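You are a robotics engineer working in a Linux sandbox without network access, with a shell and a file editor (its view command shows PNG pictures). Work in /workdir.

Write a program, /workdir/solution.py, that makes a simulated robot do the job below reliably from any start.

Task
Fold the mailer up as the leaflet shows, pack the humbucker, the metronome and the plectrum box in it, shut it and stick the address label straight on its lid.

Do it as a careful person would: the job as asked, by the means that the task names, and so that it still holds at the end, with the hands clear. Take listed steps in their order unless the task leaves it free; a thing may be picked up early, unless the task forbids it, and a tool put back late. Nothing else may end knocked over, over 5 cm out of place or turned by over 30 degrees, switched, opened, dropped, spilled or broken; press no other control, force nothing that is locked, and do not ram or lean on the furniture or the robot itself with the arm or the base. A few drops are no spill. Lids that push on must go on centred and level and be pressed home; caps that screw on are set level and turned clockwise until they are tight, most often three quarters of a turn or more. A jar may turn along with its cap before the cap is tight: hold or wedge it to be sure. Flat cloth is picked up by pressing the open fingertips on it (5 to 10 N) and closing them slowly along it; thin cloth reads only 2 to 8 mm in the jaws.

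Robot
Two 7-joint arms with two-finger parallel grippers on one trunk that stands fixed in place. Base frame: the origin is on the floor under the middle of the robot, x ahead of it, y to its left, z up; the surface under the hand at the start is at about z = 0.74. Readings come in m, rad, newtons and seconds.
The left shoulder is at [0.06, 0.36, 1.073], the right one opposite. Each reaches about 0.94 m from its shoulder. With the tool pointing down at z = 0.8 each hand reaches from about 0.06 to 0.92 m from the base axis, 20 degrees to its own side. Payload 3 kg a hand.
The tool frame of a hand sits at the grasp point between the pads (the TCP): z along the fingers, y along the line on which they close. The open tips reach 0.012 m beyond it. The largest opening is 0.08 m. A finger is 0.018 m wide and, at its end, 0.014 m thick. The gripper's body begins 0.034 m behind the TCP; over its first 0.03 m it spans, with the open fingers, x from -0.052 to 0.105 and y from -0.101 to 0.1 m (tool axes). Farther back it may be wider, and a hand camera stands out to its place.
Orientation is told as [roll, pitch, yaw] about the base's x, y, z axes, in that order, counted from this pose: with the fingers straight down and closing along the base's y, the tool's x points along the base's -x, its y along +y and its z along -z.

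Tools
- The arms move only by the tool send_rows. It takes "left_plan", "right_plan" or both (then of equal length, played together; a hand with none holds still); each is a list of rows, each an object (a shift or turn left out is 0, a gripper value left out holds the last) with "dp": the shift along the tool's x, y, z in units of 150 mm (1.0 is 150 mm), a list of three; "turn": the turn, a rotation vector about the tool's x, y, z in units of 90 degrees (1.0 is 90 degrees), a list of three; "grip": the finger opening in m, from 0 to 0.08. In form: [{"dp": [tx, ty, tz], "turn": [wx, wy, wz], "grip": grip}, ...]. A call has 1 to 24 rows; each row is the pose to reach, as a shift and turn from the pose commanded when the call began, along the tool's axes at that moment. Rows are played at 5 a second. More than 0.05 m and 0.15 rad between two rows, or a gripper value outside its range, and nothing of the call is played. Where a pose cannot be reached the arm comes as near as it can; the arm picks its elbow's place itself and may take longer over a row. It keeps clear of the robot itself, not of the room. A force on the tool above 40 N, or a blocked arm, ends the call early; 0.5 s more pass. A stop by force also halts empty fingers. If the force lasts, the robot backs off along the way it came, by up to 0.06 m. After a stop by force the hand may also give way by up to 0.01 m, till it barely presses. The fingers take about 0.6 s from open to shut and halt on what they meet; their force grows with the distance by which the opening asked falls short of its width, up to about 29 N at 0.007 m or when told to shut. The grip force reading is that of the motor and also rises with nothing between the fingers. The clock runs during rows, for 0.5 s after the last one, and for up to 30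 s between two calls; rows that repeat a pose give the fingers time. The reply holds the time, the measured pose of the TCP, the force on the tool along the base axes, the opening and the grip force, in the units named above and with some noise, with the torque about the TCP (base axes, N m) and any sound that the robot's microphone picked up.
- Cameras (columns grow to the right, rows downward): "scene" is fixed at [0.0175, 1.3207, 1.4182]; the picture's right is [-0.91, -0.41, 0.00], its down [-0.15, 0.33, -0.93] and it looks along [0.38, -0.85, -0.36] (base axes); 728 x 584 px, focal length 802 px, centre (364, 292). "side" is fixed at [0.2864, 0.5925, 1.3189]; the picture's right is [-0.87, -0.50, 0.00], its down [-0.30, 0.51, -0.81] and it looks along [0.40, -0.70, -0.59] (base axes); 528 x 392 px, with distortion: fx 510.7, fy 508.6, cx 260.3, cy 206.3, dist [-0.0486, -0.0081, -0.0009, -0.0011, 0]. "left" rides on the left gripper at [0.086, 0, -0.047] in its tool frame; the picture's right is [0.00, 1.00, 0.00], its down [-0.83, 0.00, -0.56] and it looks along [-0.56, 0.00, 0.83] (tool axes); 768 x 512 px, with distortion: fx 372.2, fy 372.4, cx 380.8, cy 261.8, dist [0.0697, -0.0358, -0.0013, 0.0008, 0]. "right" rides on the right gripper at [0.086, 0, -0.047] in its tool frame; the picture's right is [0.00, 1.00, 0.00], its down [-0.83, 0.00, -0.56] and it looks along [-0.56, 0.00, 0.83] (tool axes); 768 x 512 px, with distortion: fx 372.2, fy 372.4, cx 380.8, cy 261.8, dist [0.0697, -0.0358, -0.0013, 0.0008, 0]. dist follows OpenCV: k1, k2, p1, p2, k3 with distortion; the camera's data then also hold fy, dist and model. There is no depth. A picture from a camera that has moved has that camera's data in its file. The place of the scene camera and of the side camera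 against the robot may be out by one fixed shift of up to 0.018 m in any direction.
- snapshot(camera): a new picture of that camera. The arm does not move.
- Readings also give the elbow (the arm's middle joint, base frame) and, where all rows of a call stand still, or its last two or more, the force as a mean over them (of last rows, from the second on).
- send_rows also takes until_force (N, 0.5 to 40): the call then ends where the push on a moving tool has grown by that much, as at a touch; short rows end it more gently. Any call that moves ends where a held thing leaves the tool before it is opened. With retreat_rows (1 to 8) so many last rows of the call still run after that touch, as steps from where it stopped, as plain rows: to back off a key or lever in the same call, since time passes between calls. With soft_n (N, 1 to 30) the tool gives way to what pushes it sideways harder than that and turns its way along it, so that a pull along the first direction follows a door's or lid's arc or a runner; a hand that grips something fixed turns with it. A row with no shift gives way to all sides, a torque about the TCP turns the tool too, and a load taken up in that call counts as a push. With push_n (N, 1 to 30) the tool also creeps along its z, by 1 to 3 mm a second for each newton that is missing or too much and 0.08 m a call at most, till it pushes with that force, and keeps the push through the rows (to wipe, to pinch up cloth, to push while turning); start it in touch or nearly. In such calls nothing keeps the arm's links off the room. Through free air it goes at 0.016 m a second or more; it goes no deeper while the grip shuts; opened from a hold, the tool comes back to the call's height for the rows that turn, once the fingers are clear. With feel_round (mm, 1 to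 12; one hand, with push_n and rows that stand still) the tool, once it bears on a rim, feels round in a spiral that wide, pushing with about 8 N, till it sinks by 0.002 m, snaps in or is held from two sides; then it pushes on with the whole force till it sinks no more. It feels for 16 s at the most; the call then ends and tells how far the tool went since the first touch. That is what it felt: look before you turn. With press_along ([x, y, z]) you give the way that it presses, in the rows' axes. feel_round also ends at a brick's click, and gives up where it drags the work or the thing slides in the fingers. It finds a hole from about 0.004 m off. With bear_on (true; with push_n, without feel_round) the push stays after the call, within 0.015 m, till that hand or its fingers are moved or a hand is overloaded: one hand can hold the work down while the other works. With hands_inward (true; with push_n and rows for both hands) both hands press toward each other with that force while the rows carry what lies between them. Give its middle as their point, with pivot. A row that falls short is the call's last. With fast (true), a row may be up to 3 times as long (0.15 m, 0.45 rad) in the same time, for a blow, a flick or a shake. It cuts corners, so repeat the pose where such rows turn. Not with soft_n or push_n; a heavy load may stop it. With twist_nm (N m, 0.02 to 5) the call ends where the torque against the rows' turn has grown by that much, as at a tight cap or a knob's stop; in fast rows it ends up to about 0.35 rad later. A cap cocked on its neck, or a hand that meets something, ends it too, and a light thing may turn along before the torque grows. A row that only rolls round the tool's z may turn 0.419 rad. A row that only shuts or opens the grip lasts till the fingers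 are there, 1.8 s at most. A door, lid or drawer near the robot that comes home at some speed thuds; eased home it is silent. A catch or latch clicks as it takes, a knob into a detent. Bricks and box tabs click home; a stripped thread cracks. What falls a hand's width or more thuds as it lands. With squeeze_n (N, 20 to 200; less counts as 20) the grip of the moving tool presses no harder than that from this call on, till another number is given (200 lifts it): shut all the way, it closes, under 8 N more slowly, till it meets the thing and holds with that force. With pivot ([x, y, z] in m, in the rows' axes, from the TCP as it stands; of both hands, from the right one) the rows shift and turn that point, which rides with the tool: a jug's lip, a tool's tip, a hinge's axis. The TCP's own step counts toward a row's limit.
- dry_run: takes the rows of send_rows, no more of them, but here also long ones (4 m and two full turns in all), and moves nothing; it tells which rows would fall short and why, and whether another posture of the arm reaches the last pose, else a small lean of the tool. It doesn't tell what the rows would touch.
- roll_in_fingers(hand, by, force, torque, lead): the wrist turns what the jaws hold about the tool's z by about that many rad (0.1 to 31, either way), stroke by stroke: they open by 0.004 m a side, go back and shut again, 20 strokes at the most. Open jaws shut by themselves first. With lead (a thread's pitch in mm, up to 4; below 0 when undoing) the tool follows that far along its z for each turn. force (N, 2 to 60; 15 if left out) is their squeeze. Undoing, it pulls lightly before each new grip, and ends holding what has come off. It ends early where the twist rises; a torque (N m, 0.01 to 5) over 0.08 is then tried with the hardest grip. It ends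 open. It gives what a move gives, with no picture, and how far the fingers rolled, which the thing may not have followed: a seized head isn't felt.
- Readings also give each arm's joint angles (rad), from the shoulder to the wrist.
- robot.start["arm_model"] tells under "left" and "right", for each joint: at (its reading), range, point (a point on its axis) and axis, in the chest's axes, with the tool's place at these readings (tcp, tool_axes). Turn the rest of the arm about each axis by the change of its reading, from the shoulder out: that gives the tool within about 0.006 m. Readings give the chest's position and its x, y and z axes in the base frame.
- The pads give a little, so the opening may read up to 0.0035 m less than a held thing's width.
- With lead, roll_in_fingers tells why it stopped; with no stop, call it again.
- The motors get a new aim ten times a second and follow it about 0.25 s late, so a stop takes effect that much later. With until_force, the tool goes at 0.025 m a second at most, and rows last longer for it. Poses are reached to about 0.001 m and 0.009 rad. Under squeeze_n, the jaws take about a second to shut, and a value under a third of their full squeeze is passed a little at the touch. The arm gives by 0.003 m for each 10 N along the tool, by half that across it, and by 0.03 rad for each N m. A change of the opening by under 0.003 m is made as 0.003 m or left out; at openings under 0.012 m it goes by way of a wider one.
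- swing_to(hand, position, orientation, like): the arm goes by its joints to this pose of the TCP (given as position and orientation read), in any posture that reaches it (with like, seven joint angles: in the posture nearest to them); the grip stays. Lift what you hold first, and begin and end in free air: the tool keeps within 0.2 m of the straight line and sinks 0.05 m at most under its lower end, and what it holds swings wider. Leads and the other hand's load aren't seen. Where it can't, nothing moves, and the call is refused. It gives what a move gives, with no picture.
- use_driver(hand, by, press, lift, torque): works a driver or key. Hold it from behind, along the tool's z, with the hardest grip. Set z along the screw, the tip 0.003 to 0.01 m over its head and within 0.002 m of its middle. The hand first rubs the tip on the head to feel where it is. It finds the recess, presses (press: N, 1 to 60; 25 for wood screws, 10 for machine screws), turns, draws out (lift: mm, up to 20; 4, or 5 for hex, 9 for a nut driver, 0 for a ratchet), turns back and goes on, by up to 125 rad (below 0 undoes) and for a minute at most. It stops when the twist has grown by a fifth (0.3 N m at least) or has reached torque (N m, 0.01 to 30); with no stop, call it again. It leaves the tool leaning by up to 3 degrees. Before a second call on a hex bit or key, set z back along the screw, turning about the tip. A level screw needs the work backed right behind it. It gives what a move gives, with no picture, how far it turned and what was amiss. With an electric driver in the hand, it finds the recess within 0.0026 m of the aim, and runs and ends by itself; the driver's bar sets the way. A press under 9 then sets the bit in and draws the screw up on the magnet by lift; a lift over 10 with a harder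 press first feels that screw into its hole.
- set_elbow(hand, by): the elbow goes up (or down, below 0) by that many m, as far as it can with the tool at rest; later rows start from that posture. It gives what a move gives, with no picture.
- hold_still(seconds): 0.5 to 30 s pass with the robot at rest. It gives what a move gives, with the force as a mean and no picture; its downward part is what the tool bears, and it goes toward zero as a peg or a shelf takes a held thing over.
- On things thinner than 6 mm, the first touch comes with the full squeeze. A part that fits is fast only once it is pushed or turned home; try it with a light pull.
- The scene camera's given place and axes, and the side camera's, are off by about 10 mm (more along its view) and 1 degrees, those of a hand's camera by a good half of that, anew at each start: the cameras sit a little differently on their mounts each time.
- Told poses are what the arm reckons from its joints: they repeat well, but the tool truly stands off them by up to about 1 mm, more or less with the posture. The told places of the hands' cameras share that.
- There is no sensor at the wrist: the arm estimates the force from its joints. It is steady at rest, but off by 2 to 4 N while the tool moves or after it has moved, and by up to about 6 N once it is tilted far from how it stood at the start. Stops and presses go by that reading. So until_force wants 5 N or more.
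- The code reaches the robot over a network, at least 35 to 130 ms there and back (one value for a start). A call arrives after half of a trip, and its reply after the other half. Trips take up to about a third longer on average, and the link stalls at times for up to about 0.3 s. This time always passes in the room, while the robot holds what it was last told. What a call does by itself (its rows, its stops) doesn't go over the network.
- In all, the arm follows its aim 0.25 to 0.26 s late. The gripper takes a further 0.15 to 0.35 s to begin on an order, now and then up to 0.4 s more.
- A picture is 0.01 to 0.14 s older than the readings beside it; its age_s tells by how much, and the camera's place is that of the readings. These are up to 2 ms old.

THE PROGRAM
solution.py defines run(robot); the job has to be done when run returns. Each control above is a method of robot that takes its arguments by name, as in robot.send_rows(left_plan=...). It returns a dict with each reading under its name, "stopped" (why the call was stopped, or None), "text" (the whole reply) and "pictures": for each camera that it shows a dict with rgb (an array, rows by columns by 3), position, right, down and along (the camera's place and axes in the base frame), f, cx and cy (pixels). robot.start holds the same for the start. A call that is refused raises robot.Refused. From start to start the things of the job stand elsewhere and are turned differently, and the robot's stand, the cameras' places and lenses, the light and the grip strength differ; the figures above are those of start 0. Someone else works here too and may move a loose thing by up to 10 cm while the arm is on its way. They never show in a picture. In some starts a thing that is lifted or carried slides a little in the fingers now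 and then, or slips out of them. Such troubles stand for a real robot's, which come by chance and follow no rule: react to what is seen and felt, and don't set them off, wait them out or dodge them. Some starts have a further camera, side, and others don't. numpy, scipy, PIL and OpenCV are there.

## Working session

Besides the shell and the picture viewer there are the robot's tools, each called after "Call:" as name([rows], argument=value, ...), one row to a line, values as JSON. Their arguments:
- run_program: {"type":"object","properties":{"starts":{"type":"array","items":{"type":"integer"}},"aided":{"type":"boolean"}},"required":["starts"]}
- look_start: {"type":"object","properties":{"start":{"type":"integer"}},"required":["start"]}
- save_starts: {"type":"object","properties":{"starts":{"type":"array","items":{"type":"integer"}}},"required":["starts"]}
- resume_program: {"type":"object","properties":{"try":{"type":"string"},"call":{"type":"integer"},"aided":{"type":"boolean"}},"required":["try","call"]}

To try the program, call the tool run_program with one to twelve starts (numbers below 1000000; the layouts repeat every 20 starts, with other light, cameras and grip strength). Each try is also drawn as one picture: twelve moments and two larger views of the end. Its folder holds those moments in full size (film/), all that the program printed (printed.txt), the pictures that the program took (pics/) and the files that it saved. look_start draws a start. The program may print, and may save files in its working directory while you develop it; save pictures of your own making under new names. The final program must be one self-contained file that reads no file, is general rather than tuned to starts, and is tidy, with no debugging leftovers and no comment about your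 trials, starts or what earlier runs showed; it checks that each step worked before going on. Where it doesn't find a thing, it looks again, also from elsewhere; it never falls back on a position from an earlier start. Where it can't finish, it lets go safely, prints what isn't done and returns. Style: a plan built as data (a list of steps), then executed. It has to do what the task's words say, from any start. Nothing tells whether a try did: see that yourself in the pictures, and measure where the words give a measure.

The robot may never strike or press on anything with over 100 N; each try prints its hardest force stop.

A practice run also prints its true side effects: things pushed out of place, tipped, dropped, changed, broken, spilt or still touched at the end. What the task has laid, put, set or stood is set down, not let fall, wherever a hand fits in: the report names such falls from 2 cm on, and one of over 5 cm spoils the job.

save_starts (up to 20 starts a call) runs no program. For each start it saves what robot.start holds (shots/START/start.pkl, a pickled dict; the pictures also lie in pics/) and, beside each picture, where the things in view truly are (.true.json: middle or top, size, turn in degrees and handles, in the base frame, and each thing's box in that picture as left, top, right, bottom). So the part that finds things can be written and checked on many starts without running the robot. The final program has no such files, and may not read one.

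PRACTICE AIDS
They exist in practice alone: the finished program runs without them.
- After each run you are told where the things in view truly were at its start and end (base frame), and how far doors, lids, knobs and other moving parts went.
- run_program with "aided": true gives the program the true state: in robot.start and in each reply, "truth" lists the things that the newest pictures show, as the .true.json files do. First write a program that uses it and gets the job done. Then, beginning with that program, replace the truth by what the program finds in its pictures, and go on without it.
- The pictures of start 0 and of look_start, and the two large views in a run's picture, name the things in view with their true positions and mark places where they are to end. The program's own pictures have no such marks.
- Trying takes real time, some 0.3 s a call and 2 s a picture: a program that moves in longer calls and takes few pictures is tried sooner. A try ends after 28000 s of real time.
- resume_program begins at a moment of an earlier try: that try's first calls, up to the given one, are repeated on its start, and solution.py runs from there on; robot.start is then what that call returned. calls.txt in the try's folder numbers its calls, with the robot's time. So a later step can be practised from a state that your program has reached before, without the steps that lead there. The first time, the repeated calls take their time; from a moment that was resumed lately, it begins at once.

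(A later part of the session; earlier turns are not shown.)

View /workdir/runs/084_start200/film.png

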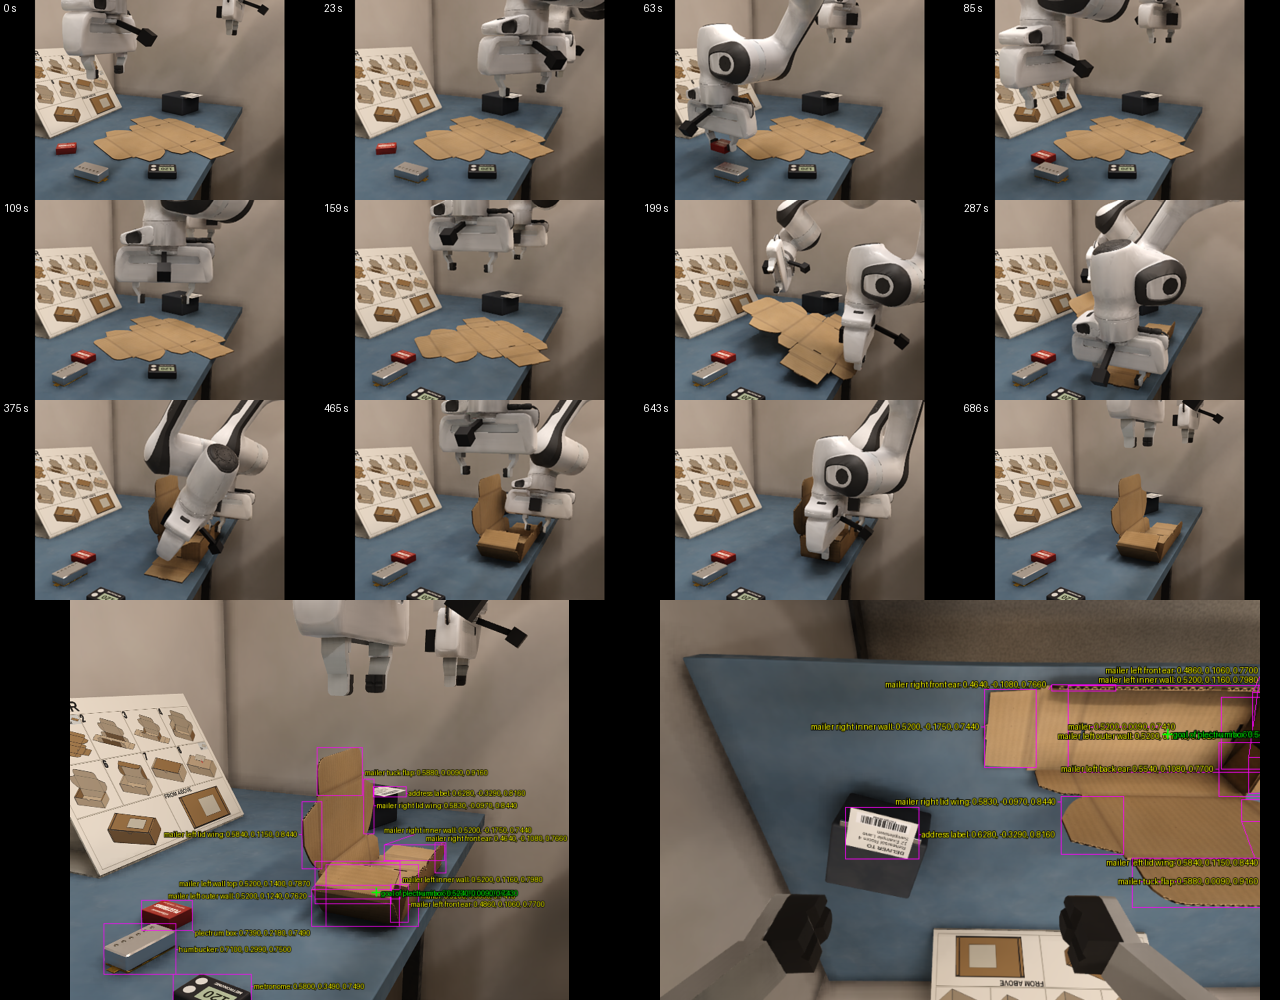

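```bash
cd /workdir; ls; wc -l src/*; cat src/g_fold.py
```

```text
build.sh
dev
dump.py
last.sh
mk_exp.sh
pics
pq.sh
pr.sh
runs
shots
sim
solution.py
src
start0
tr.sh
v
  109 src/a_geometry.py
  181 src/b_arms.py
   97 src/c_model.py
  274 src/d_eyes.py
  117 src/e_job.py
  384 src/f_bench.py
  324 src/g_fold.py
  199 src/h_pack.py
  129 src/i_label.py
   69 src/j_plan.py
   16 src/x_click.py
   78 src/x_dev.py
    5 src/x_label.py
   27 src/x_slip.py
   10 src/x_survey.py
 2019 total
# ---------------------------------------------------------------- front and back walls
# Card springs back to about 0.6 of its fold, so each crease is folded well past square and held there.

def bear(arms, hand, above, force, height, drag=(0, 0, 0)):
    """Keep pressing the mailer down; above gives the hand's pose at a height over its touch."""
    low = above(-5)._replace(p=above(-5).p + drag)
    arms.go(hand, above(height), above(4))
    arms.go(hand, above(0), low, step=3)
    arms.go(hand, low, low, low, push_n=force, bear_on=True, press_along=(-low.R[2]).tolist())


def unbear(arms, hand, above, height):
    arms.go(hand, above(20))
    arms.wait(0.5)
    arms.sync(hand)
    arms.go(hand, above(height))


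def in_box(box, u, v, z, grip=None):
    return box.at((u, v, z), -90, grip=grip)


def on_floor(box):
    return lambda z: box.at((-52, -4, CARD + z), -90, 22, 90, x=-9, grip=78)


def beside_lid(box, point):
    return box.at(point, -80, 55, 10, y=-40, grip=80)


def under_lid(box, angle, u=64):
    """One finger under the lid while lid and back wall stand at that angle."""
    return beside_lid(box, (u, *((51.5, HINGE) + 170 * unit(angle) + 13 * unit(angle - 90))))


def keep_at_edge(job):
    """Lay the blank out anew if it has strayed."""
    x, y, yaw = job.place - job.sites["front"]
    if abs(x) > 14 or abs(y) > 40 or abs(wrap(yaw)) > 8:
        lay_out_blank(job)


def raise_back_wall(job):
    """Tip the blank over the table's edge, get a finger under the lid, and lift it."""
    keep_at_edge(job)
    arms, box = job.arms, job.box()
    arm_length = 96 - (box.point(-50, 0, 0)[0] - job.edge)

    def lever(z):
        return box.at((-50, -96, CARD + z), -90, x=-9, grip=30)

    arms.both({"left": [lever(60), lever(4)], "right": [beside_lid(box, (140, 140, 170)), beside_lid(box, (108, 218, 130))]})
    arms.go("left", lever(-arm_length * math.tan(math.radians(15)) - 1.5), step=2)
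    arms.go("right", beside_lid(box, (108, 218, 34)), beside_lid(box, (62, 218, 34)), under_lid(box, 17))
    arms.go("left", lever(0), lever(3), lever(50))
    bear(arms, "left", on_floor(box), 28, 55, (-2, 0, 0))
    arms.go("right", *[under_lid(box, a) for a in (28, 37, 46, 54, 63, 72, 50, 35, 22)],
            under_lid(box, 22, 104), beside_lid(box, (150, 180, 170)))
    unbear(arms, "left", on_floor(box), 120)
    job.angles["back wall"] = 25


def behind_front_wall(box, angle, gap=0):
    """The fingertip that pushes the front wall to that angle: first under its edge, then on its face."""
    along_wall, normal = unit(angle), unit(angle - 90)
    out, z = HINGE * normal + (53 * along_wall + 14 * unit(242) if angle < 62 else 39 * along_wall)
    return at_front(box, (30, -51.5 - out - gap, HINGE + z))


def at_front(box, point):
    return box.at(point, 90, 28, -90, x=9, y=-47, grip=80)


def fold_front_wall(job):
    keep_at_edge(job)
    arms, box = job.arms, job.box()
    way_in = [at_front(box, point) for point in ((160, -90, 130), (105, -84, 66), (35, -118, 25))]
    way_in[0].p[0] = max(way_in[0].p[0], 380)
    bear(arms, "left", on_floor(box), 28, 120)
    arms.swing("right", way_in[0], "lean back")
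    arms.go("right", *way_in[1:], behind_front_wall(box, -4, 14),
            *[behind_front_wall(box, a) for a in np.linspace(-4, 143, 16)])
    arms.wait(10)
    arms.go("right", *[behind_front_wall(box, a) for a in (124, 105, 87, 68)], behind_front_wall(box, 68, 25), *way_in[::-1])
    arms.swing("right", station(box))
    unbear(arms, "left", on_floor(box), 120)
    job.angles.update({"front wall": 80, "floor": job.angles["back wall"]})     # the lid's weight rocks it back


def fold_back_wall(job):
    arms, box = job.arms, job.box()
    start = np.clip(job.angles["back wall"] - 14, 17, 76)

    def on_side_wall(z):
        return box.at((-201, 0, CARD + z), 180, 10, 180, x=9, grip=68)

    arms.swing("left", on_side_wall(130), "lean out")
    bear(arms, "left", on_side_wall, 30, 70)
    arms.go("right", beside_lid(box, (130, 180, 170)), under_lid(box, start, 104),
            *[under_lid(box, a) for a in np.linspace(start, 152, 16)])
    arms.wait(25)
    arms.go("right", *[under_lid(box, a) for a in np.linspace(143, 78, 8)], under_lid(box, 78, 104),
            beside_lid(box, (170, 130, 220)))
    unbear(arms, "left", on_side_wall, 140)
    job.angles.update({"back wall": 82, "lid": 9})
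    job.angles.pop("floor", 0)


def within_reach(job):
    return job.place[0] > 345


def push_away(job):
    """Push the mailer by its front wall, if it is too near the trunk for a hand to pinch that wall."""
    if not within_reach(job):
        here, there = (Frame(x, job.place[1], -90) for x in (job.place[0], 400))
        job.arms.travel("left", in_box(here, 0, -90, 190, 80))
        job.arms.go("left", in_box(here, 0, -90, 20))
        job.arms.go("left", in_box(there, 0, -68, 20), step=12)
        job.arms.go("left", in_box(there, 0, -90, 20), in_box(there, 0, -90, 190))
        job.place = vec(there.x, there.y, there.yaw)
        job.look()


# ---------------------------------------------------------------- ears and side walls

def on_front_wall(end, wall=90, grip=None, back=0, down=0, ahead=0):
    """The other hand pinching the front wall, which stands at that angle."""
    pose = end.at((-63, -51.5 - ahead, 32.4 - down), 180, 22, 180, grip=grip, back=back)
    return swivel(pose, end.point(0, -51.5, HINGE), end.axes[:, 0], 90 - wall)


def above_front_wall(end, grip):
    """The way down to the front wall, in front of the lid's reach."""
    way = [on_front_wall(end, 90, grip, back, ahead=ahead) for back, ahead in ((90, 32), (38, 10), (12, 8))]
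    return [raised(way[0], 60), *way]


def take_front_wall(arms, end):
    """Pinch the front wall, which stands it upright."""
    way = above_front_wall(end, 46)
    arms.swing(end.other, way[0], "lean out")
    arms.go(end.other, *way[1:], on_front_wall(end, 90, 34, 1, ahead=3), on_front_wall(end, 90, 20))
    arms.pinch(end.other, "the front wall")


def leave_front_wall(arms, end):
    arms.go(end.other, on_front_wall(end))
    arms.grip(end.other, 32)
    arms.go(end.other, *above_front_wall(end, 32)[::-1])
    arms.swing(end.other, station(end.seen_from(-end.side)))


def slide(job, side, site):
    """Slide the pinched mailer to a site; the free hand goes along above it."""
    start, job.place = job.box(side), job.sites[site]
    end = job.box(side)
    job.arms.both({end.other: [on_front_wall(start, down=-1), on_front_wall(end, down=-1), on_front_wall(end)],
                   end.hand: [job.arms.aim[end.hand], station(end)]}, step=15)
    return end


def fold_front_ear(arms, end):
    def behind(angle, gap=0, z=27):
        normal = unit(angle - 90)
        point = (95, -51.5) + 31 * unit(angle) + normal * (HINGE + gap + np.abs(normal) @ (7, 9))
        return end.at((*point, z), -90, y=47, grip=80)

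    arms.go(end.hand, behind(0, 8, 90), behind(0, 8), *map(behind, np.linspace(0, 148, 10)))
    arms.wait(3)
    arms.go(end.hand, behind(124), behind(99), behind(75), behind(75, 6, 90))


# By the ear's angle: the camera's bearing, the lean along u and against v, the opening, and the
# fingertip's place along the ear, up the wall and off the ear.
BACK_EAR = [(0, 0, 36, 0, 80, 40, 26, 14), (30, -15, 38, 14, 80, 38, 26, 12), (55, -50, 34, 27, 60, 37, 28, 10),
            (75, -78, 26, 29, 20, 36, 29, 8), (100, -90, 21, 28, 10, 36, 29, 8), (150, -90, 19, 29, 10, 36, 29, 10)]


def fold_back_ear(arms, end, wall):
    up, inward, outward = vec(0, *unit(wall)), vec(0, *unit(wall + 90)), vec(1, 0, 0)

    def behind(angle, shift=(0, 0, 0), back=0):
        camera, lean_u, lean_v, grip, out, height, off = blend(BACK_EAR, angle)
        c, s = unit(angle)
        point = (95, 51.5, HINGE) + (outward * c + inward * s) * out + up * height + (outward * s - inward * c) * off
        return end.at(point + shift, camera, math.hypot(lean_u, lean_v), bearing((lean_u, -lean_v)),
                      y=grip / 2 + 7, grip=grip, back=back)

    arms.swing(end.hand, behind(0, (35, 0, 90)))
    arms.go(end.hand, behind(0, (35, 10, 0)), behind(0, (0, 10, 0)),
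            *map(behind, (15, 30, 45, 63, 82, 100, 115, 130, 145)))
    arms.wait(6)
    arms.go(end.hand, behind(100), behind(85), behind(85, (15, 0, 0)), behind(85, (15, 0, 0), 70))
    arms.swing(end.hand, beside_end(end))


def beside_end(end):
    return end.at((200, -20, 130), -90, 10, grip=0)


def draw_back_wall(arms, end):
    """Folding the ear pushes the back wall out: draw it in again by dragging the ear's top edge."""
    def on_ear(wall, radius):
        return end.at((97, *((51.5, HINGE) + radius * unit(wall + 38))), -90, 15, -90, x=-9, grip=0)

    arms.go(end.hand, on_ear(74, 100), on_ear(74, 60))
    arms.go(end.hand, on_ear(74, 54), *[on_ear(wall, 53.5) for wall in (76, 80, 84, 88, 90)], step=3)
    arms.go(end.hand, on_ear(90, 62), on_ear(88, 100), beside_end(end))


# The way of the fingertip that rolls a side wall over: u, z, the hand's lean and its opening.
ROLL = [(209, 16, 26, 0), (198, 27, 32, 0), (182, 41, 39, 0), (165, 56, 45, 0), (147, 69, 48, 10),
        (130, 77, 50, 45), (116, 76, 50, 60), (100, 74, 50, 55), (84, 74, 47, 48), (71, 74, 45, 42),
        (62, 60, 25, 42), (63, 45, 10, 38), (70, 30, 0, 30), (80, 22, 0, 20)]
TUCK_IN = [(72, 22), (68, 15), (76, 16), (80, 18), (84, 20), (88, 22), (91, 23)]
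# Presses of the palm on the double wall: the palm's height, the opening and the lean.
PRESSES = [(51, 12), (49, 12), (47, 12), (56, 12), (56, 0), (53, 0, 3), (52, 12), (48, 12), (46, 12), (44, 12)]


def rolling(end, u, z, lean, grip):
    return end.at((u, np.interp(lean, (5, 25), (-20, -28)), z), -90, lean, y=grip / 2, grip=grip)


def astride(end, palm, grip, lean=0, out=0):
    """A finger on each side of the double wall, with the palm at that height."""
    pose = end.at((99.7 - max(grip, 9.7) / 2 + out, -20, palm - 46), -90, grip=grip)
    return swivel(pose, end.point(95, 0, 35), end.axes[:, 1], -end.side * lean)


def roll_side_wall(arms, end, first):
    """Tip the mailer to get a finger under the side wall, and roll that up, over and down."""
    heel, angle = (212, 6) if first else (100, 9)
    tipped = swivel(on_front_wall(end, 85), end.point(-heel, 0, 0), end.axes[:, 1], -end.side * angle)
    path = [rolling(end, *row) for row in ROLL]
    outside = rolling(end, ROLL[0][0] + 25, *ROLL[0][1:])
    arms.both({end.other: [tipped], end.hand: [raised(outside, 80)]})
    arms.go(end.hand, outside)
    arms.both({end.other: [tipped, on_front_wall(end), on_front_wall(end, down=5)], end.hand: path[:2]}, step=8)
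    for pose in path[2:]:
        arms.go(end.hand, pose, step=12)


def square_up(arms, end):
    """Stand the back wall upright, keep it so by clamping its ear, and stand the front wall upright."""
    far = end.seen_from(-end.side)
    arms.go(end.hand, astride(end, 63, 16), astride(end, 56, 16), step=3)
    leave_front_wall(arms, end)
    arms.go(end.other, beside_lid(far, (150, 150, 190)), under_lid(far, 62, 110), under_lid(far, 62, 40), under_lid(far, 76, 40))
    arms.go(end.other, under_lid(far, 100, 40), step=10)
    arms.go(end.hand, *[astride(end, 56, 12.5)] * 3, step=3)
    arms.go(end.hand, *[astride(end, 56, 0)] * 2, step=3)
    arms.go(end.hand, *[astride(end, 52, 0, 2)] * 2, step=3)
    arms.go(end.other, under_lid(far, 76, 40), under_lid(far, 76, 110), station(far))
    take_front_wall(arms, end)
    arms.go(end.other, on_front_wall(end, 92), on_front_wall(end, 92, down=2))


def is_locked(job, hand):
    """A click tells that the tab of the end in hand has taken."""
    if job.arms.clicked:
        job.arms.clicked = False
        job.locked.update(side_wall(hand))
        job.angles.update(dict.fromkeys(["front wall", "back wall", *ears(hand), *job.locked], 90))
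    return job.locked.issuperset(side_wall(hand))


def lock_end(job, end):
    """Roll the side wall over the ears and press it down until its tab clicks."""
    arms, first = job.arms, not job.locked
    arms.clicked = False
    try:
        roll_side_wall(arms, end, first)
        if first and not arms.clicked:
            square_up(arms, end)
        elif not arms.clicked:
            arms.go(end.hand, *[rolling(end, u, z, 0, 105 - u) for u, z in TUCK_IN], step=3)
            arms.go(end.hand, astride(end, 69, 11), astride(end, 55, 11), step=3)
        for press in PRESSES:
            if not arms.clicked:
                arms.go(end.hand, *[astride(end, *press)] * 3, step=3)
    finally:
        job.angles.update(zip(side_wall(end.hand), (52, 38, 70)))
        is_locked(job, end.hand)
    arms.go(end.hand, astride(end, 60, 12), astride(end, 60, 30, out=8), astride(end, 115, 30, out=8),
            astride(end, 160, 30, out=60))
    arms.swing(end.hand, station(end))


def fold_end(job, side):
    """Fold in both ears of one end and lock its side wall over them."""
    arms = job.arms
    take_front_wall(arms, job.box(side))
    end = slide(job, side, job.box(side).hand)
    arms.go(end.other, on_front_wall(end, down=5))
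    if end.hand + " back ear" not in job.angles:
        fold_front_ear(arms, end)
        fold_back_ear(arms, end, min(job.angles["back wall"], 87))
        job.angles.update(dict.fromkeys(ears(end.hand), 84))
        if not job.locked:
            draw_back_wall(arms, end)
    lock_end(job, end)
    if all(hand + " inner wall" in job.locked for hand in HANDS):
        end = slide(job, side, "packing")
    leave_front_wall(arms, end)


def keep_in_place(job):
    """Slide the open box back to where it is packed, if it has strayed."""
    x, y, yaw = job.place - job.sites["packing"]
    if math.hypot(x, y) > 30 or abs(wrap(yaw)) > 8:
        take_front_wall(job.arms, job.box())
        leave_front_wall(job.arms, slide(job, 1, "packing"))
        job.look()


def ears(hand):
    return [f"{hand} {part} ear" for part in ("front", "back")]


def side_wall(hand):
    return [f"{hand} {part}" for part in ("outer wall", "wall top", "inner wall")]
```

```bash
cd /workdir; cat src/h_pack.py src/i_label.py src/j_plan.py
```

```text
# ---------------------------------------------------------------- packing

# Where each item's middle comes to lie, clear of the lid's wings, and how far in front of it the fingers take it.
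Berth = namedtuple("Berth", "u v shift")
BERTHS = {"humbucker": Berth(-41.5, 2, 8), "metronome": Berth(27.5, 22, 6), "plectrum box": Berth(28, -22, 0)}
FARTHEST = -6                   # the open lid lets the hand go no farther back


def before_lid(job):
    """How far forward the hand keeps while it is higher than the walls, since the lid leans in."""
    return np.interp(job.angles["lid"], (6, 26), (-30, -82))


def above_box(box, grip=80):
    return in_box(box, 0, -45, 180, grip)


def place_in(box, u, v):
    return vec(*box.point(u, v, 0)[:2], box.yaw + 90)


def fetch(job, name, shift, goal):
    """Bring an item to the goal, and pick it up again when it slips."""
    for _ in range(6):
        if carry(job, name, shift, goal):
            return
        put_down(job, name)
    raise Trouble(f"the {name} keeps slipping out of the fingers")


def push_back(arms, box, u, v):
    """Come down behind the front wall and push what lies there back to v, with both fingertips."""
    arms.go("left", *[in_box(box, u, -34.5, z, 30) for z in (82, 82, 82, 60)])
    if not arms.go("left", in_box(box, u, -34.5, 13), step=5, until_force=8):
        arms.go("left", in_box(box, u, v - 9, 13), step=4)
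        arms.go("left", in_box(box, u, v - 17, 13), in_box(box, u, v - 17, 60))
    arms.go("left", in_box(box, u, -30, 82))


def pack(job, name):
    """Carry an item low to the mailer, lift it over the side wall and set it down."""
    keep_in_place(job)
    arms, box, (u, v, shift) = job.arms, job.box(), BERTHS[name]
    arms.travel("left", in_box(box, -230, before_lid(job), 200))
    fetch(job, name, shift, place_in(box, -215, shift + before_lid(job)))
    if not job.glance("right"):
        put_down(job, name)
        raise Trouble("the mailer has been moved")
    stand, ahead = min(v - shift, FARTHEST), before_lid(job)
    *above, inside = [in_box(box, u, min(stand, v), z) for v, z in ((ahead, 82), (-12, 72), (-11, 60), (stand, 11))]
    way = [in_box(box, -215, ahead, CARRY_Z), in_box(box, -210, ahead, 82), *above[:2]]
    arms.go("left", *way, step=45)
    if holds(job, name):
        arms.go("left", above[2], inside, step=5, until_force=8)
    z = box.local(arms.aim["left"].p)[2] - TIP
    if z > 34 or not holds(job, name):
        arms.go("left", *above[::-1], *way[1::-1])
        put_down(job, name)
        raise Trouble(f"the {name} was not set down in the box")
    arms.grip("left", arms.opening("left") + 5)
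    job.packed.add(name)
    arms.go("left", in_box(box, u, stand - 1, z + 15), step=5)
    arms.go("left", *above[::-1])
    if stand < v - shift:
        push_back(arms, box, u, v - ITEMS[name].length / 2)
    arms.go("left", above_box(box))


def is_packed(job, name):
    """Whether the item shows where it was set down or else, by its colour, anywhere in the box."""
    box, berth = job.box(), BERTHS[name]
    views = job.views_from({"left": above_box(box)})
    place = place_in(box, berth.u, berth.v)
    if name not in job.packed or not shows_in_box(views, name, place, (10, 10, 0)):
        if not shows_in_box(views, name, place_in(box, 0, 0), (30, 60, 89), by_colour=True):
            return False
    job.items[name] = place
    return True


# ---------------------------------------------------------------- wings, tuck flap and lid

# The way of the front finger's pad round a wing's crease: u, its distance ahead of the lid, its height, the opening.
WING_WAY = [(150, -34, 105, 24), (118, -30, 100, 24), (118, -14, 100, 24), (117, -2, 100, 28), (113, 9, 100, 36),
            (106, 18, 100, 46), (98, 24, 102, 52), (89, 28, 104, 52), (80, 30, 106, 46), (72, 29, 108, 36),
            (65, 26, 110, 29), (60, 21, 110, 23), (57, 16, 110, 17.5), (56, 14, 110, 16)]


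def fold_wing(job, side):
    """One hand holds the box by its front wall; the other leads the wing round and squeezes it against the lid."""
    arms, end = job.arms, job.box(side)
    hold = Frame(*end.point(60, 0, 0)[:2], end.yaw, side)
    way = [end.at((u, 51.5 - ahead, z), 180, 74, y=-grip / 2, grip=grip) for u, ahead, z, grip in WING_WAY]
    outside = end.at((200, 30, 190), 180, 74, grip=24)
    arms.go(end.hand, station(end), step=45)
    take_front_wall(arms, hold)
    arms.go(end.other, on_front_wall(hold, down=5))
    arms.swing(end.hand, outside, "lean out")
    arms.go(end.hand, *way[:2])
    arms.go(end.hand, *way[2:], step=5)
    arms.wait(6)
    arms.go(end.hand, *way[:5:-1], step=5)
    arms.go(end.hand, end.at((150, 27, 110), 180, 74, y=-26), outside)
    arms.swing(end.hand, station(end))
    leave_front_wall(arms, hold)
    job.angles.update({end.hand + " lid wing": 94, "lid": 2})


def on_lid(lid, length, out=0):
    """The point (v, z) that far along the lid and off its middle plane, the lid shut by that angle."""
    return (51.5, TOP - 1.3) + length * unit(90 + lid) + out * unit(lid)


def on_tuck(lid, tuck, length, out=0):
    return on_lid(lid, 99.7) + length * unit(90 + lid + tuck) + out * unit(lid + tuck)


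def fork(box, point, lean, grip, finger=0, u=0):
    """Closing across the lid. Finger 1 aims the pad of the rear finger, -1 that of the front one."""
    return box.at((u, *point), 0, lean, -90, y=-finger * grip / 2, grip=grip)


def ridge(box, lid, tuck, on_flap, on_top, gap):
    """One fingertip on the tuck flap and the other on the lid."""
    front, rear = on_tuck(lid, tuck, on_flap, HINGE), on_lid(lid, on_top, HINGE + gap)
    return fork(box, front, bearing(rear - front), np.linalg.norm(rear - front), -1)


@contextmanager
def held_down(job):
    """Meanwhile the left hand presses the box down by its left wall."""
    arms, box = job.arms, job.box()

    def on_wall(z):
        return box.at((-95.5 - 0.7 * max(z - 4, 0), 0, TOP + z), 0, 76, 180, x=-9, grip=68)

    arms.go("left", box.at((-260, 0, 230), 0), step=45)
    arms.swing("left", box.at((-230, 0, 200), 0, 76, 180, grip=68), "lean out")
    bear(arms, "left", on_wall, 22, 50)
    yield arms, box
    unbear(arms, "left", on_wall, 60)
    arms.go("left", box.at((-230, 0, 200), 0, 76, 180))
    arms.swing("left", station(job.box(-1)))


def crease_tuck_flap(job):
    """Pinch the flap and turn it forward, as far as the hand can lean."""
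    def pinching(lid, tuck, down):
        return fork(box, on_tuck(lid, tuck, 2) - (0, down), lid + tuck, 0)

    lid, tuck = job.angles["lid"], job.angles.get("tuck flap", 0)
    with held_down(job) as (arms, box):
        arms.go("right", fork(box, (0, 260), 0, 50, u=190),
                *[fork(box, on_tuck(lid, tuck, up), lid + tuck, 50) for up in (86, 4)], step=45)
        arms.pinch("right", "the tuck flap")
        arms.go("right", *[pinching(min(a / 2, 9), a, 2.5) for a in np.linspace(tuck, 51, 8)])
        arms.wait(2)
        arms.go("right", pinching(6, 38, 1), pinching(2.5, 26, 1))
        arms.go("right", *[fork(box, on_tuck(2, 28, 4), 30, 30)] * 3, fork(box, on_tuck(2, 28, 62), 30, 30),
                fork(box, (0, 250), 0, 30))
    job.angles.update({"lid": 3, "tuck flap": 26})


def fold_tuck_flap(job):
    """Press the creased flap's edge down with the shut fingertips."""
    def on_edge(lid, tuck, up):
        return fork(box, on_tuck(lid, tuck, 46) + (0, HINGE + up + 14 * max(0, math.tan(math.radians(tuck - 90)))), 0, 0)

    lid, tuck = job.angles["lid"], job.angles["tuck flap"]
    with held_down(job) as (arms, box):
        arms.go("right", fork(box, (0, 250), 0, 0, u=190), on_edge(lid, tuck, 45), on_edge(lid, tuck, 10))
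        arms.go("right", on_edge(lid, tuck, -4), step=4)
        arms.go("right", *[on_edge(*angles, -4) for angles in np.linspace((lid, tuck), (1, 50), 7)[1:]])
        arms.go("right", *[on_edge(1, a, np.interp(a, (50, 90), (-4, -1))) for a in np.linspace(50, 100, 7)[1:]])
        arms.go("right", on_edge(1, 80, 0), on_edge(1, 60, 0), on_edge(1, 50, 10), fork(box, (20, 240), 0, 0))
    job.angles.update({"lid": 2, "tuck flap": 50})


# Tucking in: the angles of lid and flap, the fingertips' places on flap and lid, and the rear one's gap.
TUCKING = [(52, 56, 29, 86, 0), (52, 80, 29, 76, 3), (53, 100, 29, 68, 4), (55, 118, 29, 64, 4),
           (60, 118, 29, 64, 4), (66, 117, 29, 64, 4), (70, 115, 28, 66, 3), (73, 110, 25, 68, 0),
           (77, 100, 20, 70, 0), (80, 85, 15, 72, 0)]


def shut_lid(job):
    """Push the lid half shut, squeeze the flap under it, lead that in behind the front wall and press the lid home."""
    with held_down(job) as (arms, box):
        arms.go("right", fork(box, (66, 230), 0, 80, 1, u=150), fork(box, (66, 220), 0, 80, 1), fork(box, (66, 146), 0, 80, 1))
        if arms.go("right", *[fork(box, on_lid(a, 88, HINGE), -a / 2, 80, 1) for a in np.linspace(0, 52, 7)], until_force=11):
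            raise Trouble("a wing of the lid is caught on the side wall")
        arms.go("right", *[fork(box, on_lid(52, 88, HINGE), -26, 42, 1)] * 3)
        for row in TUCKING:
            arms.go("right", ridge(box, *row), step=6)
        for lid, length, lean in ((82, 73, 6), (88, 76, 0), (91, 80, 0)):
            arms.go("right", fork(box, on_lid(lid, length, HINGE), lean, 60, 1), step=5)
        arms.wait(5)
        arms.go("right", fork(box, (-28, 70), 0, 60, 1), fork(box, (-28, 130), 0, 60, 1), fork(box, (0, 210), 0, 60), step=10)
    job.angles.update({"back wall": 90, "lid": 90, "tuck flap": 90, "left lid wing": 90, "right lid wing": 90})

# ---------------------------------------------------------------- the label

GRIPPED = -31                   # where along the label's free edge the fingers take it
STICK_AT = (17, -2)             # where the label is laid on the lid


def on_label(label, bend, angle, grip=0, gap=0, back=0, pitch=None):
    """The lower pad under the label's free part, which rises at that angle from its bend (v, z).

    The hand also leans in sideways, which keeps the wrist away from the shoulder.
    """
    edge = (GRIPPED, *(bend + 20 * unit(180 - angle) - (gap, 0)))
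    pose = label.at(edge, 0, 90 - (pitch or angle), -90, y=grip / 2, back=back - 12, grip=grip)
    return swivel(pose, label.point(*edge), pose.R[:, 1], 30)


def beside_feeder(feeder, height, grip):
    pose = on_label(feeder, (0, height), 90, grip)
    return pose._replace(p=vec(max(pose.p[0], 500), pose.p[1] + 60, pose.p[2]))


def sight_label(job):
    """Tells whether the feeder holds the label out."""
    job.arms.swing("right", beside_feeder(Frame(*job.label), 170, 80), "lean in")
    for height, reach in ((170, 130), (270, 200)):
        job.arms.go("right", beside_feeder(Frame(*job.label), height, 80))
        job.arms.wait(0.5)
        place = find_feeder([job.view("right")], job.label, (reach, reach, 45))
        if place is not None:
            job.label = place
            return True
    return False


def peel_label(job):
    """Bend the label's free part up with one pad, pinch it, and roll the label off the feeder."""
    arms, feeder = job.arms, Frame(*job.label)

    def bent(angle, grip=80, gap=0, back=0):    # any steeper than 72, and the open upper finger would meet the feeder
        return on_label(feeder, (-10, FEEDER_TOP - 0.5), angle, grip, gap, back, max(angle, 72))

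    arms.go("right", beside_feeder(feeder, 130, 80), bent(-20, 80, 5, 35), bent(-20, 80, 5))
    arms.go("right", *map(bent, np.linspace(0, 72, 10)), step=4)
    arms.go("right", *[bent(np.interp(grip, (0, 50), (90, 72)), grip) for grip in (*range(75, 10, -5), 0, 0, 0, 0)])
    rolled = [swivel(bent(90, 0), feeder.point(-13, 0, FEEDER_TOP), feeder.axes[:, 1], angle) for angle in range(2, 22, 2)]
    arms.go("right", *rolled, raised(rolled[-1], 8), step=2.5)
    arms.go("right", on_label(feeder, (15, FEEDER_TOP + 50), 90), step=5)
    arms.go("right", beside_feeder(feeder, 170, 0))


def label_in_hand(job, spot):
    """Where the label lies that the right hand holds with its far part flat on the lid."""
    job.arms.wait(0.5)
    solid = prism(oblong(-40, 40, -10, 30), TOP, TOP + 0.5)
    place, share = fit([job.view("right")], lambda place: [placed(solid, *place)], (spot.x, spot.y, spot.yaw),
                       (10, 10, 15), "white", "not white", (45, 24, 12, 6, 4))
    if share < 0.3:
        raise Trouble("the label is not in the fingers")
    return place


def lay_label(job):
    """Lay the label's far part straight on the lid and, still pinching it, tack it on with the rear fingertip.

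    That finger then holds it down farther back while the front one is drawn off its glue.
    """
    job.glance("left")
    arms, box = job.arms, job.box()
    target = spot = Frame(*box.point(*STICK_AT, 0)[:2], box.yaw)

    def laying(slope, pitch, grip=0):
        return on_label(spot, (30, TOP + 1) + 40 * unit(180 - slope), pitch, grip)

    def tack(grip):
        if not arms.go("right", raised(laying(0, 106, grip), -16), step=2, until_force=10):
            raise Trouble("the lid is not under the label")

    arms.travel("left", job.box(-1).at((380, 0, 280), 0, grip=80))
    arms.go("right", raised(laying(45, 90), 90))
    for last in (False, False, True):
        way = [raised(laying(45, 45), 25), *[laying(slope, 90 - slope) for slope in range(45, -1, -5)], laying(0, 106)]
        arms.go("right", *way, step=6)
        x, y, yaw = label_in_hand(job, spot) - (spot.x, spot.y, spot.yaw)
        spot_wanted = Frame(*(target.origin - spin(-yaw) @ (x, y, 0))[:2], target.yaw - yaw)
        if last or abs(spot_wanted.yaw - spot.yaw) < 2 and np.linalg.norm(spot_wanted.origin - spot.origin) < 7:
            break
        arms.go("right", *way[::-1], step=6)
        spot = spot_wanted
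    tack(0)
    arms.go("right", *[raised(laying(0, 90, grip), 1) for grip in (0, 0, 14, 20, 20)], raised(laying(0, 106, 20), 2), step=3)
    tack(20)
    held = raised(arms.aim["right"], -1.5)
    arms.go("right", *[Pose(held.p + held.R[:, 1] * (grip - 20) / 2, held.R, grip) for grip in range(20, 64, 4)])
    arms.go("right", raised(arms.aim["right"], 20), step=4)
    arms.go("right", raised(arms.aim["right"], 110))
    arms.travel("right", station(box))


def find_label_on_lid(job):
    views = job.views_from({"right": in_box(job.box(), 17, 20, 210, 80)})
    return find_label(views, job.place, (60, 30, 45), TOP)


def press_label(job):
    """Dab the whole label down with the shut fingertips, and see that it lies straight."""
    arms, place = job.arms, find_label_on_lid(job)
    if place is None:
        raise Trouble("the label is not on the lid")
    label = Frame(*place)
    arms.go("right", in_box(label, 0, 20, TOP + 60, 0))
    for v in (20, 0, -20):
        for u in (0, -26, 26):
            arms.go("right", in_box(label, u, v, TOP + 12), in_box(label, u, v, TOP + 2))
            arms.go("right", in_box(label, u, v, TOP - 5), step=2, until_force=9)
            arms.go("right", in_box(label, u, v, TOP + 12))
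    place = find_label_on_lid(job)
    job.labelled = place is not None and abs(wrap(place[2] - job.place[2], 180)) < 5
    arms.go("right", station(job.box()))


def stick_label(job):
    """A label that is no longer on the feeder may cling to a finger: then it is pinched again."""
    if sight_label(job):
        peel_label(job)
    else:
        job.arms.grip("right", 0)
    lay_label(job)


# ---------------------------------------------------------------- the plan

# What the step is for, how it is done, the creases that it changes, and how to tell that it worked.
Step = namedtuple("Step", "aim action arguments creases done")


def stands(crease, angle):
    return lambda job: job.angles.get(crease, 0) >= angle


PLAN = [
    Step("find the things", survey, (), None, lambda job: bool(job.sites)),
    Step("make room", make_room, (), None, room_is_made),
    Step("lay out the blank", lay_out_blank, (), None, blank_is_laid_out),
    Step("raise the back wall", raise_back_wall, (), ["back wall"], stands("back wall", 22)),
    Step("fold the front wall", fold_front_wall, (), ["floor", "front wall"], stands("front wall", 68)),
    Step("fold the back wall", fold_back_wall, (), ["back wall"], stands("back wall", 70)),
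    Step("bring the mailer within reach", push_away, (), None, within_reach),
    Step("fold and lock the left end", fold_end, (-1,), side_wall("left"), partial(is_locked, hand="left")),
    Step("fold and lock the right end", fold_end, (1,), side_wall("right"), partial(is_locked, hand="right")),
    *[Step("pack the " + name, pack, (name,), ["lid"], partial(is_packed, name=name)) for name in BERTHS],
    Step("fold the lid's left wing", fold_wing, (-1,), ["lid", "left lid wing"], stands("left lid wing", 70)),
    Step("fold the lid's right wing", fold_wing, (1,), ["lid", "right lid wing"], stands("right lid wing", 70)),
    Step("crease the tuck flap", crease_tuck_flap, (), ["lid", "tuck flap"], stands("tuck flap", 16)),
    Step("fold the tuck flap", fold_tuck_flap, (), ["lid", "tuck flap"], stands("tuck flap", 38)),
    Step("shut the lid", shut_lid, (), ["lid", "tuck flap"], stands("lid", 84)),
    Step("lay the label on the lid", stick_label, (), [], lambda job: find_label_on_lid(job) is not None),
    Step("press the label on straight", press_label, (), None, lambda job: job.labelled),
]


def guarded(job, aim, action, *arguments):
    """What the action gives. When it runs into trouble, the hands let go and back off."""
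    try:
        return action(job, *arguments)
    except Trouble as trouble:
        print(f"Trouble while trying to {aim}: {trouble}")
        job.back_off()
        return None


def check(job, step):
    if step.creases is not None:
        job.look(*step.creases)
    return bool(step.done(job))


def carry_out(job, step):
    """Try a step up to three times, for as long as its outcome can be seen. Tells whether it worked."""
    for _ in range(3):
        guarded(job, step.aim, step.action, *step.arguments)
        for _ in range(2):
            done = guarded(job, "see the outcome", check, step)
            if done is not None:
                break
        if done is not False:
            return bool(done)
    return False


def run(robot):
    job, steps = Job(robot), list(PLAN)
    while steps and carry_out(job, steps[0]):
        del steps[0]
    if steps:
        job.back_off()
        print("Not done: " + ", ".join(step.aim for step in steps))
    else:
        print("The mailer is packed, shut and labelled.")
```

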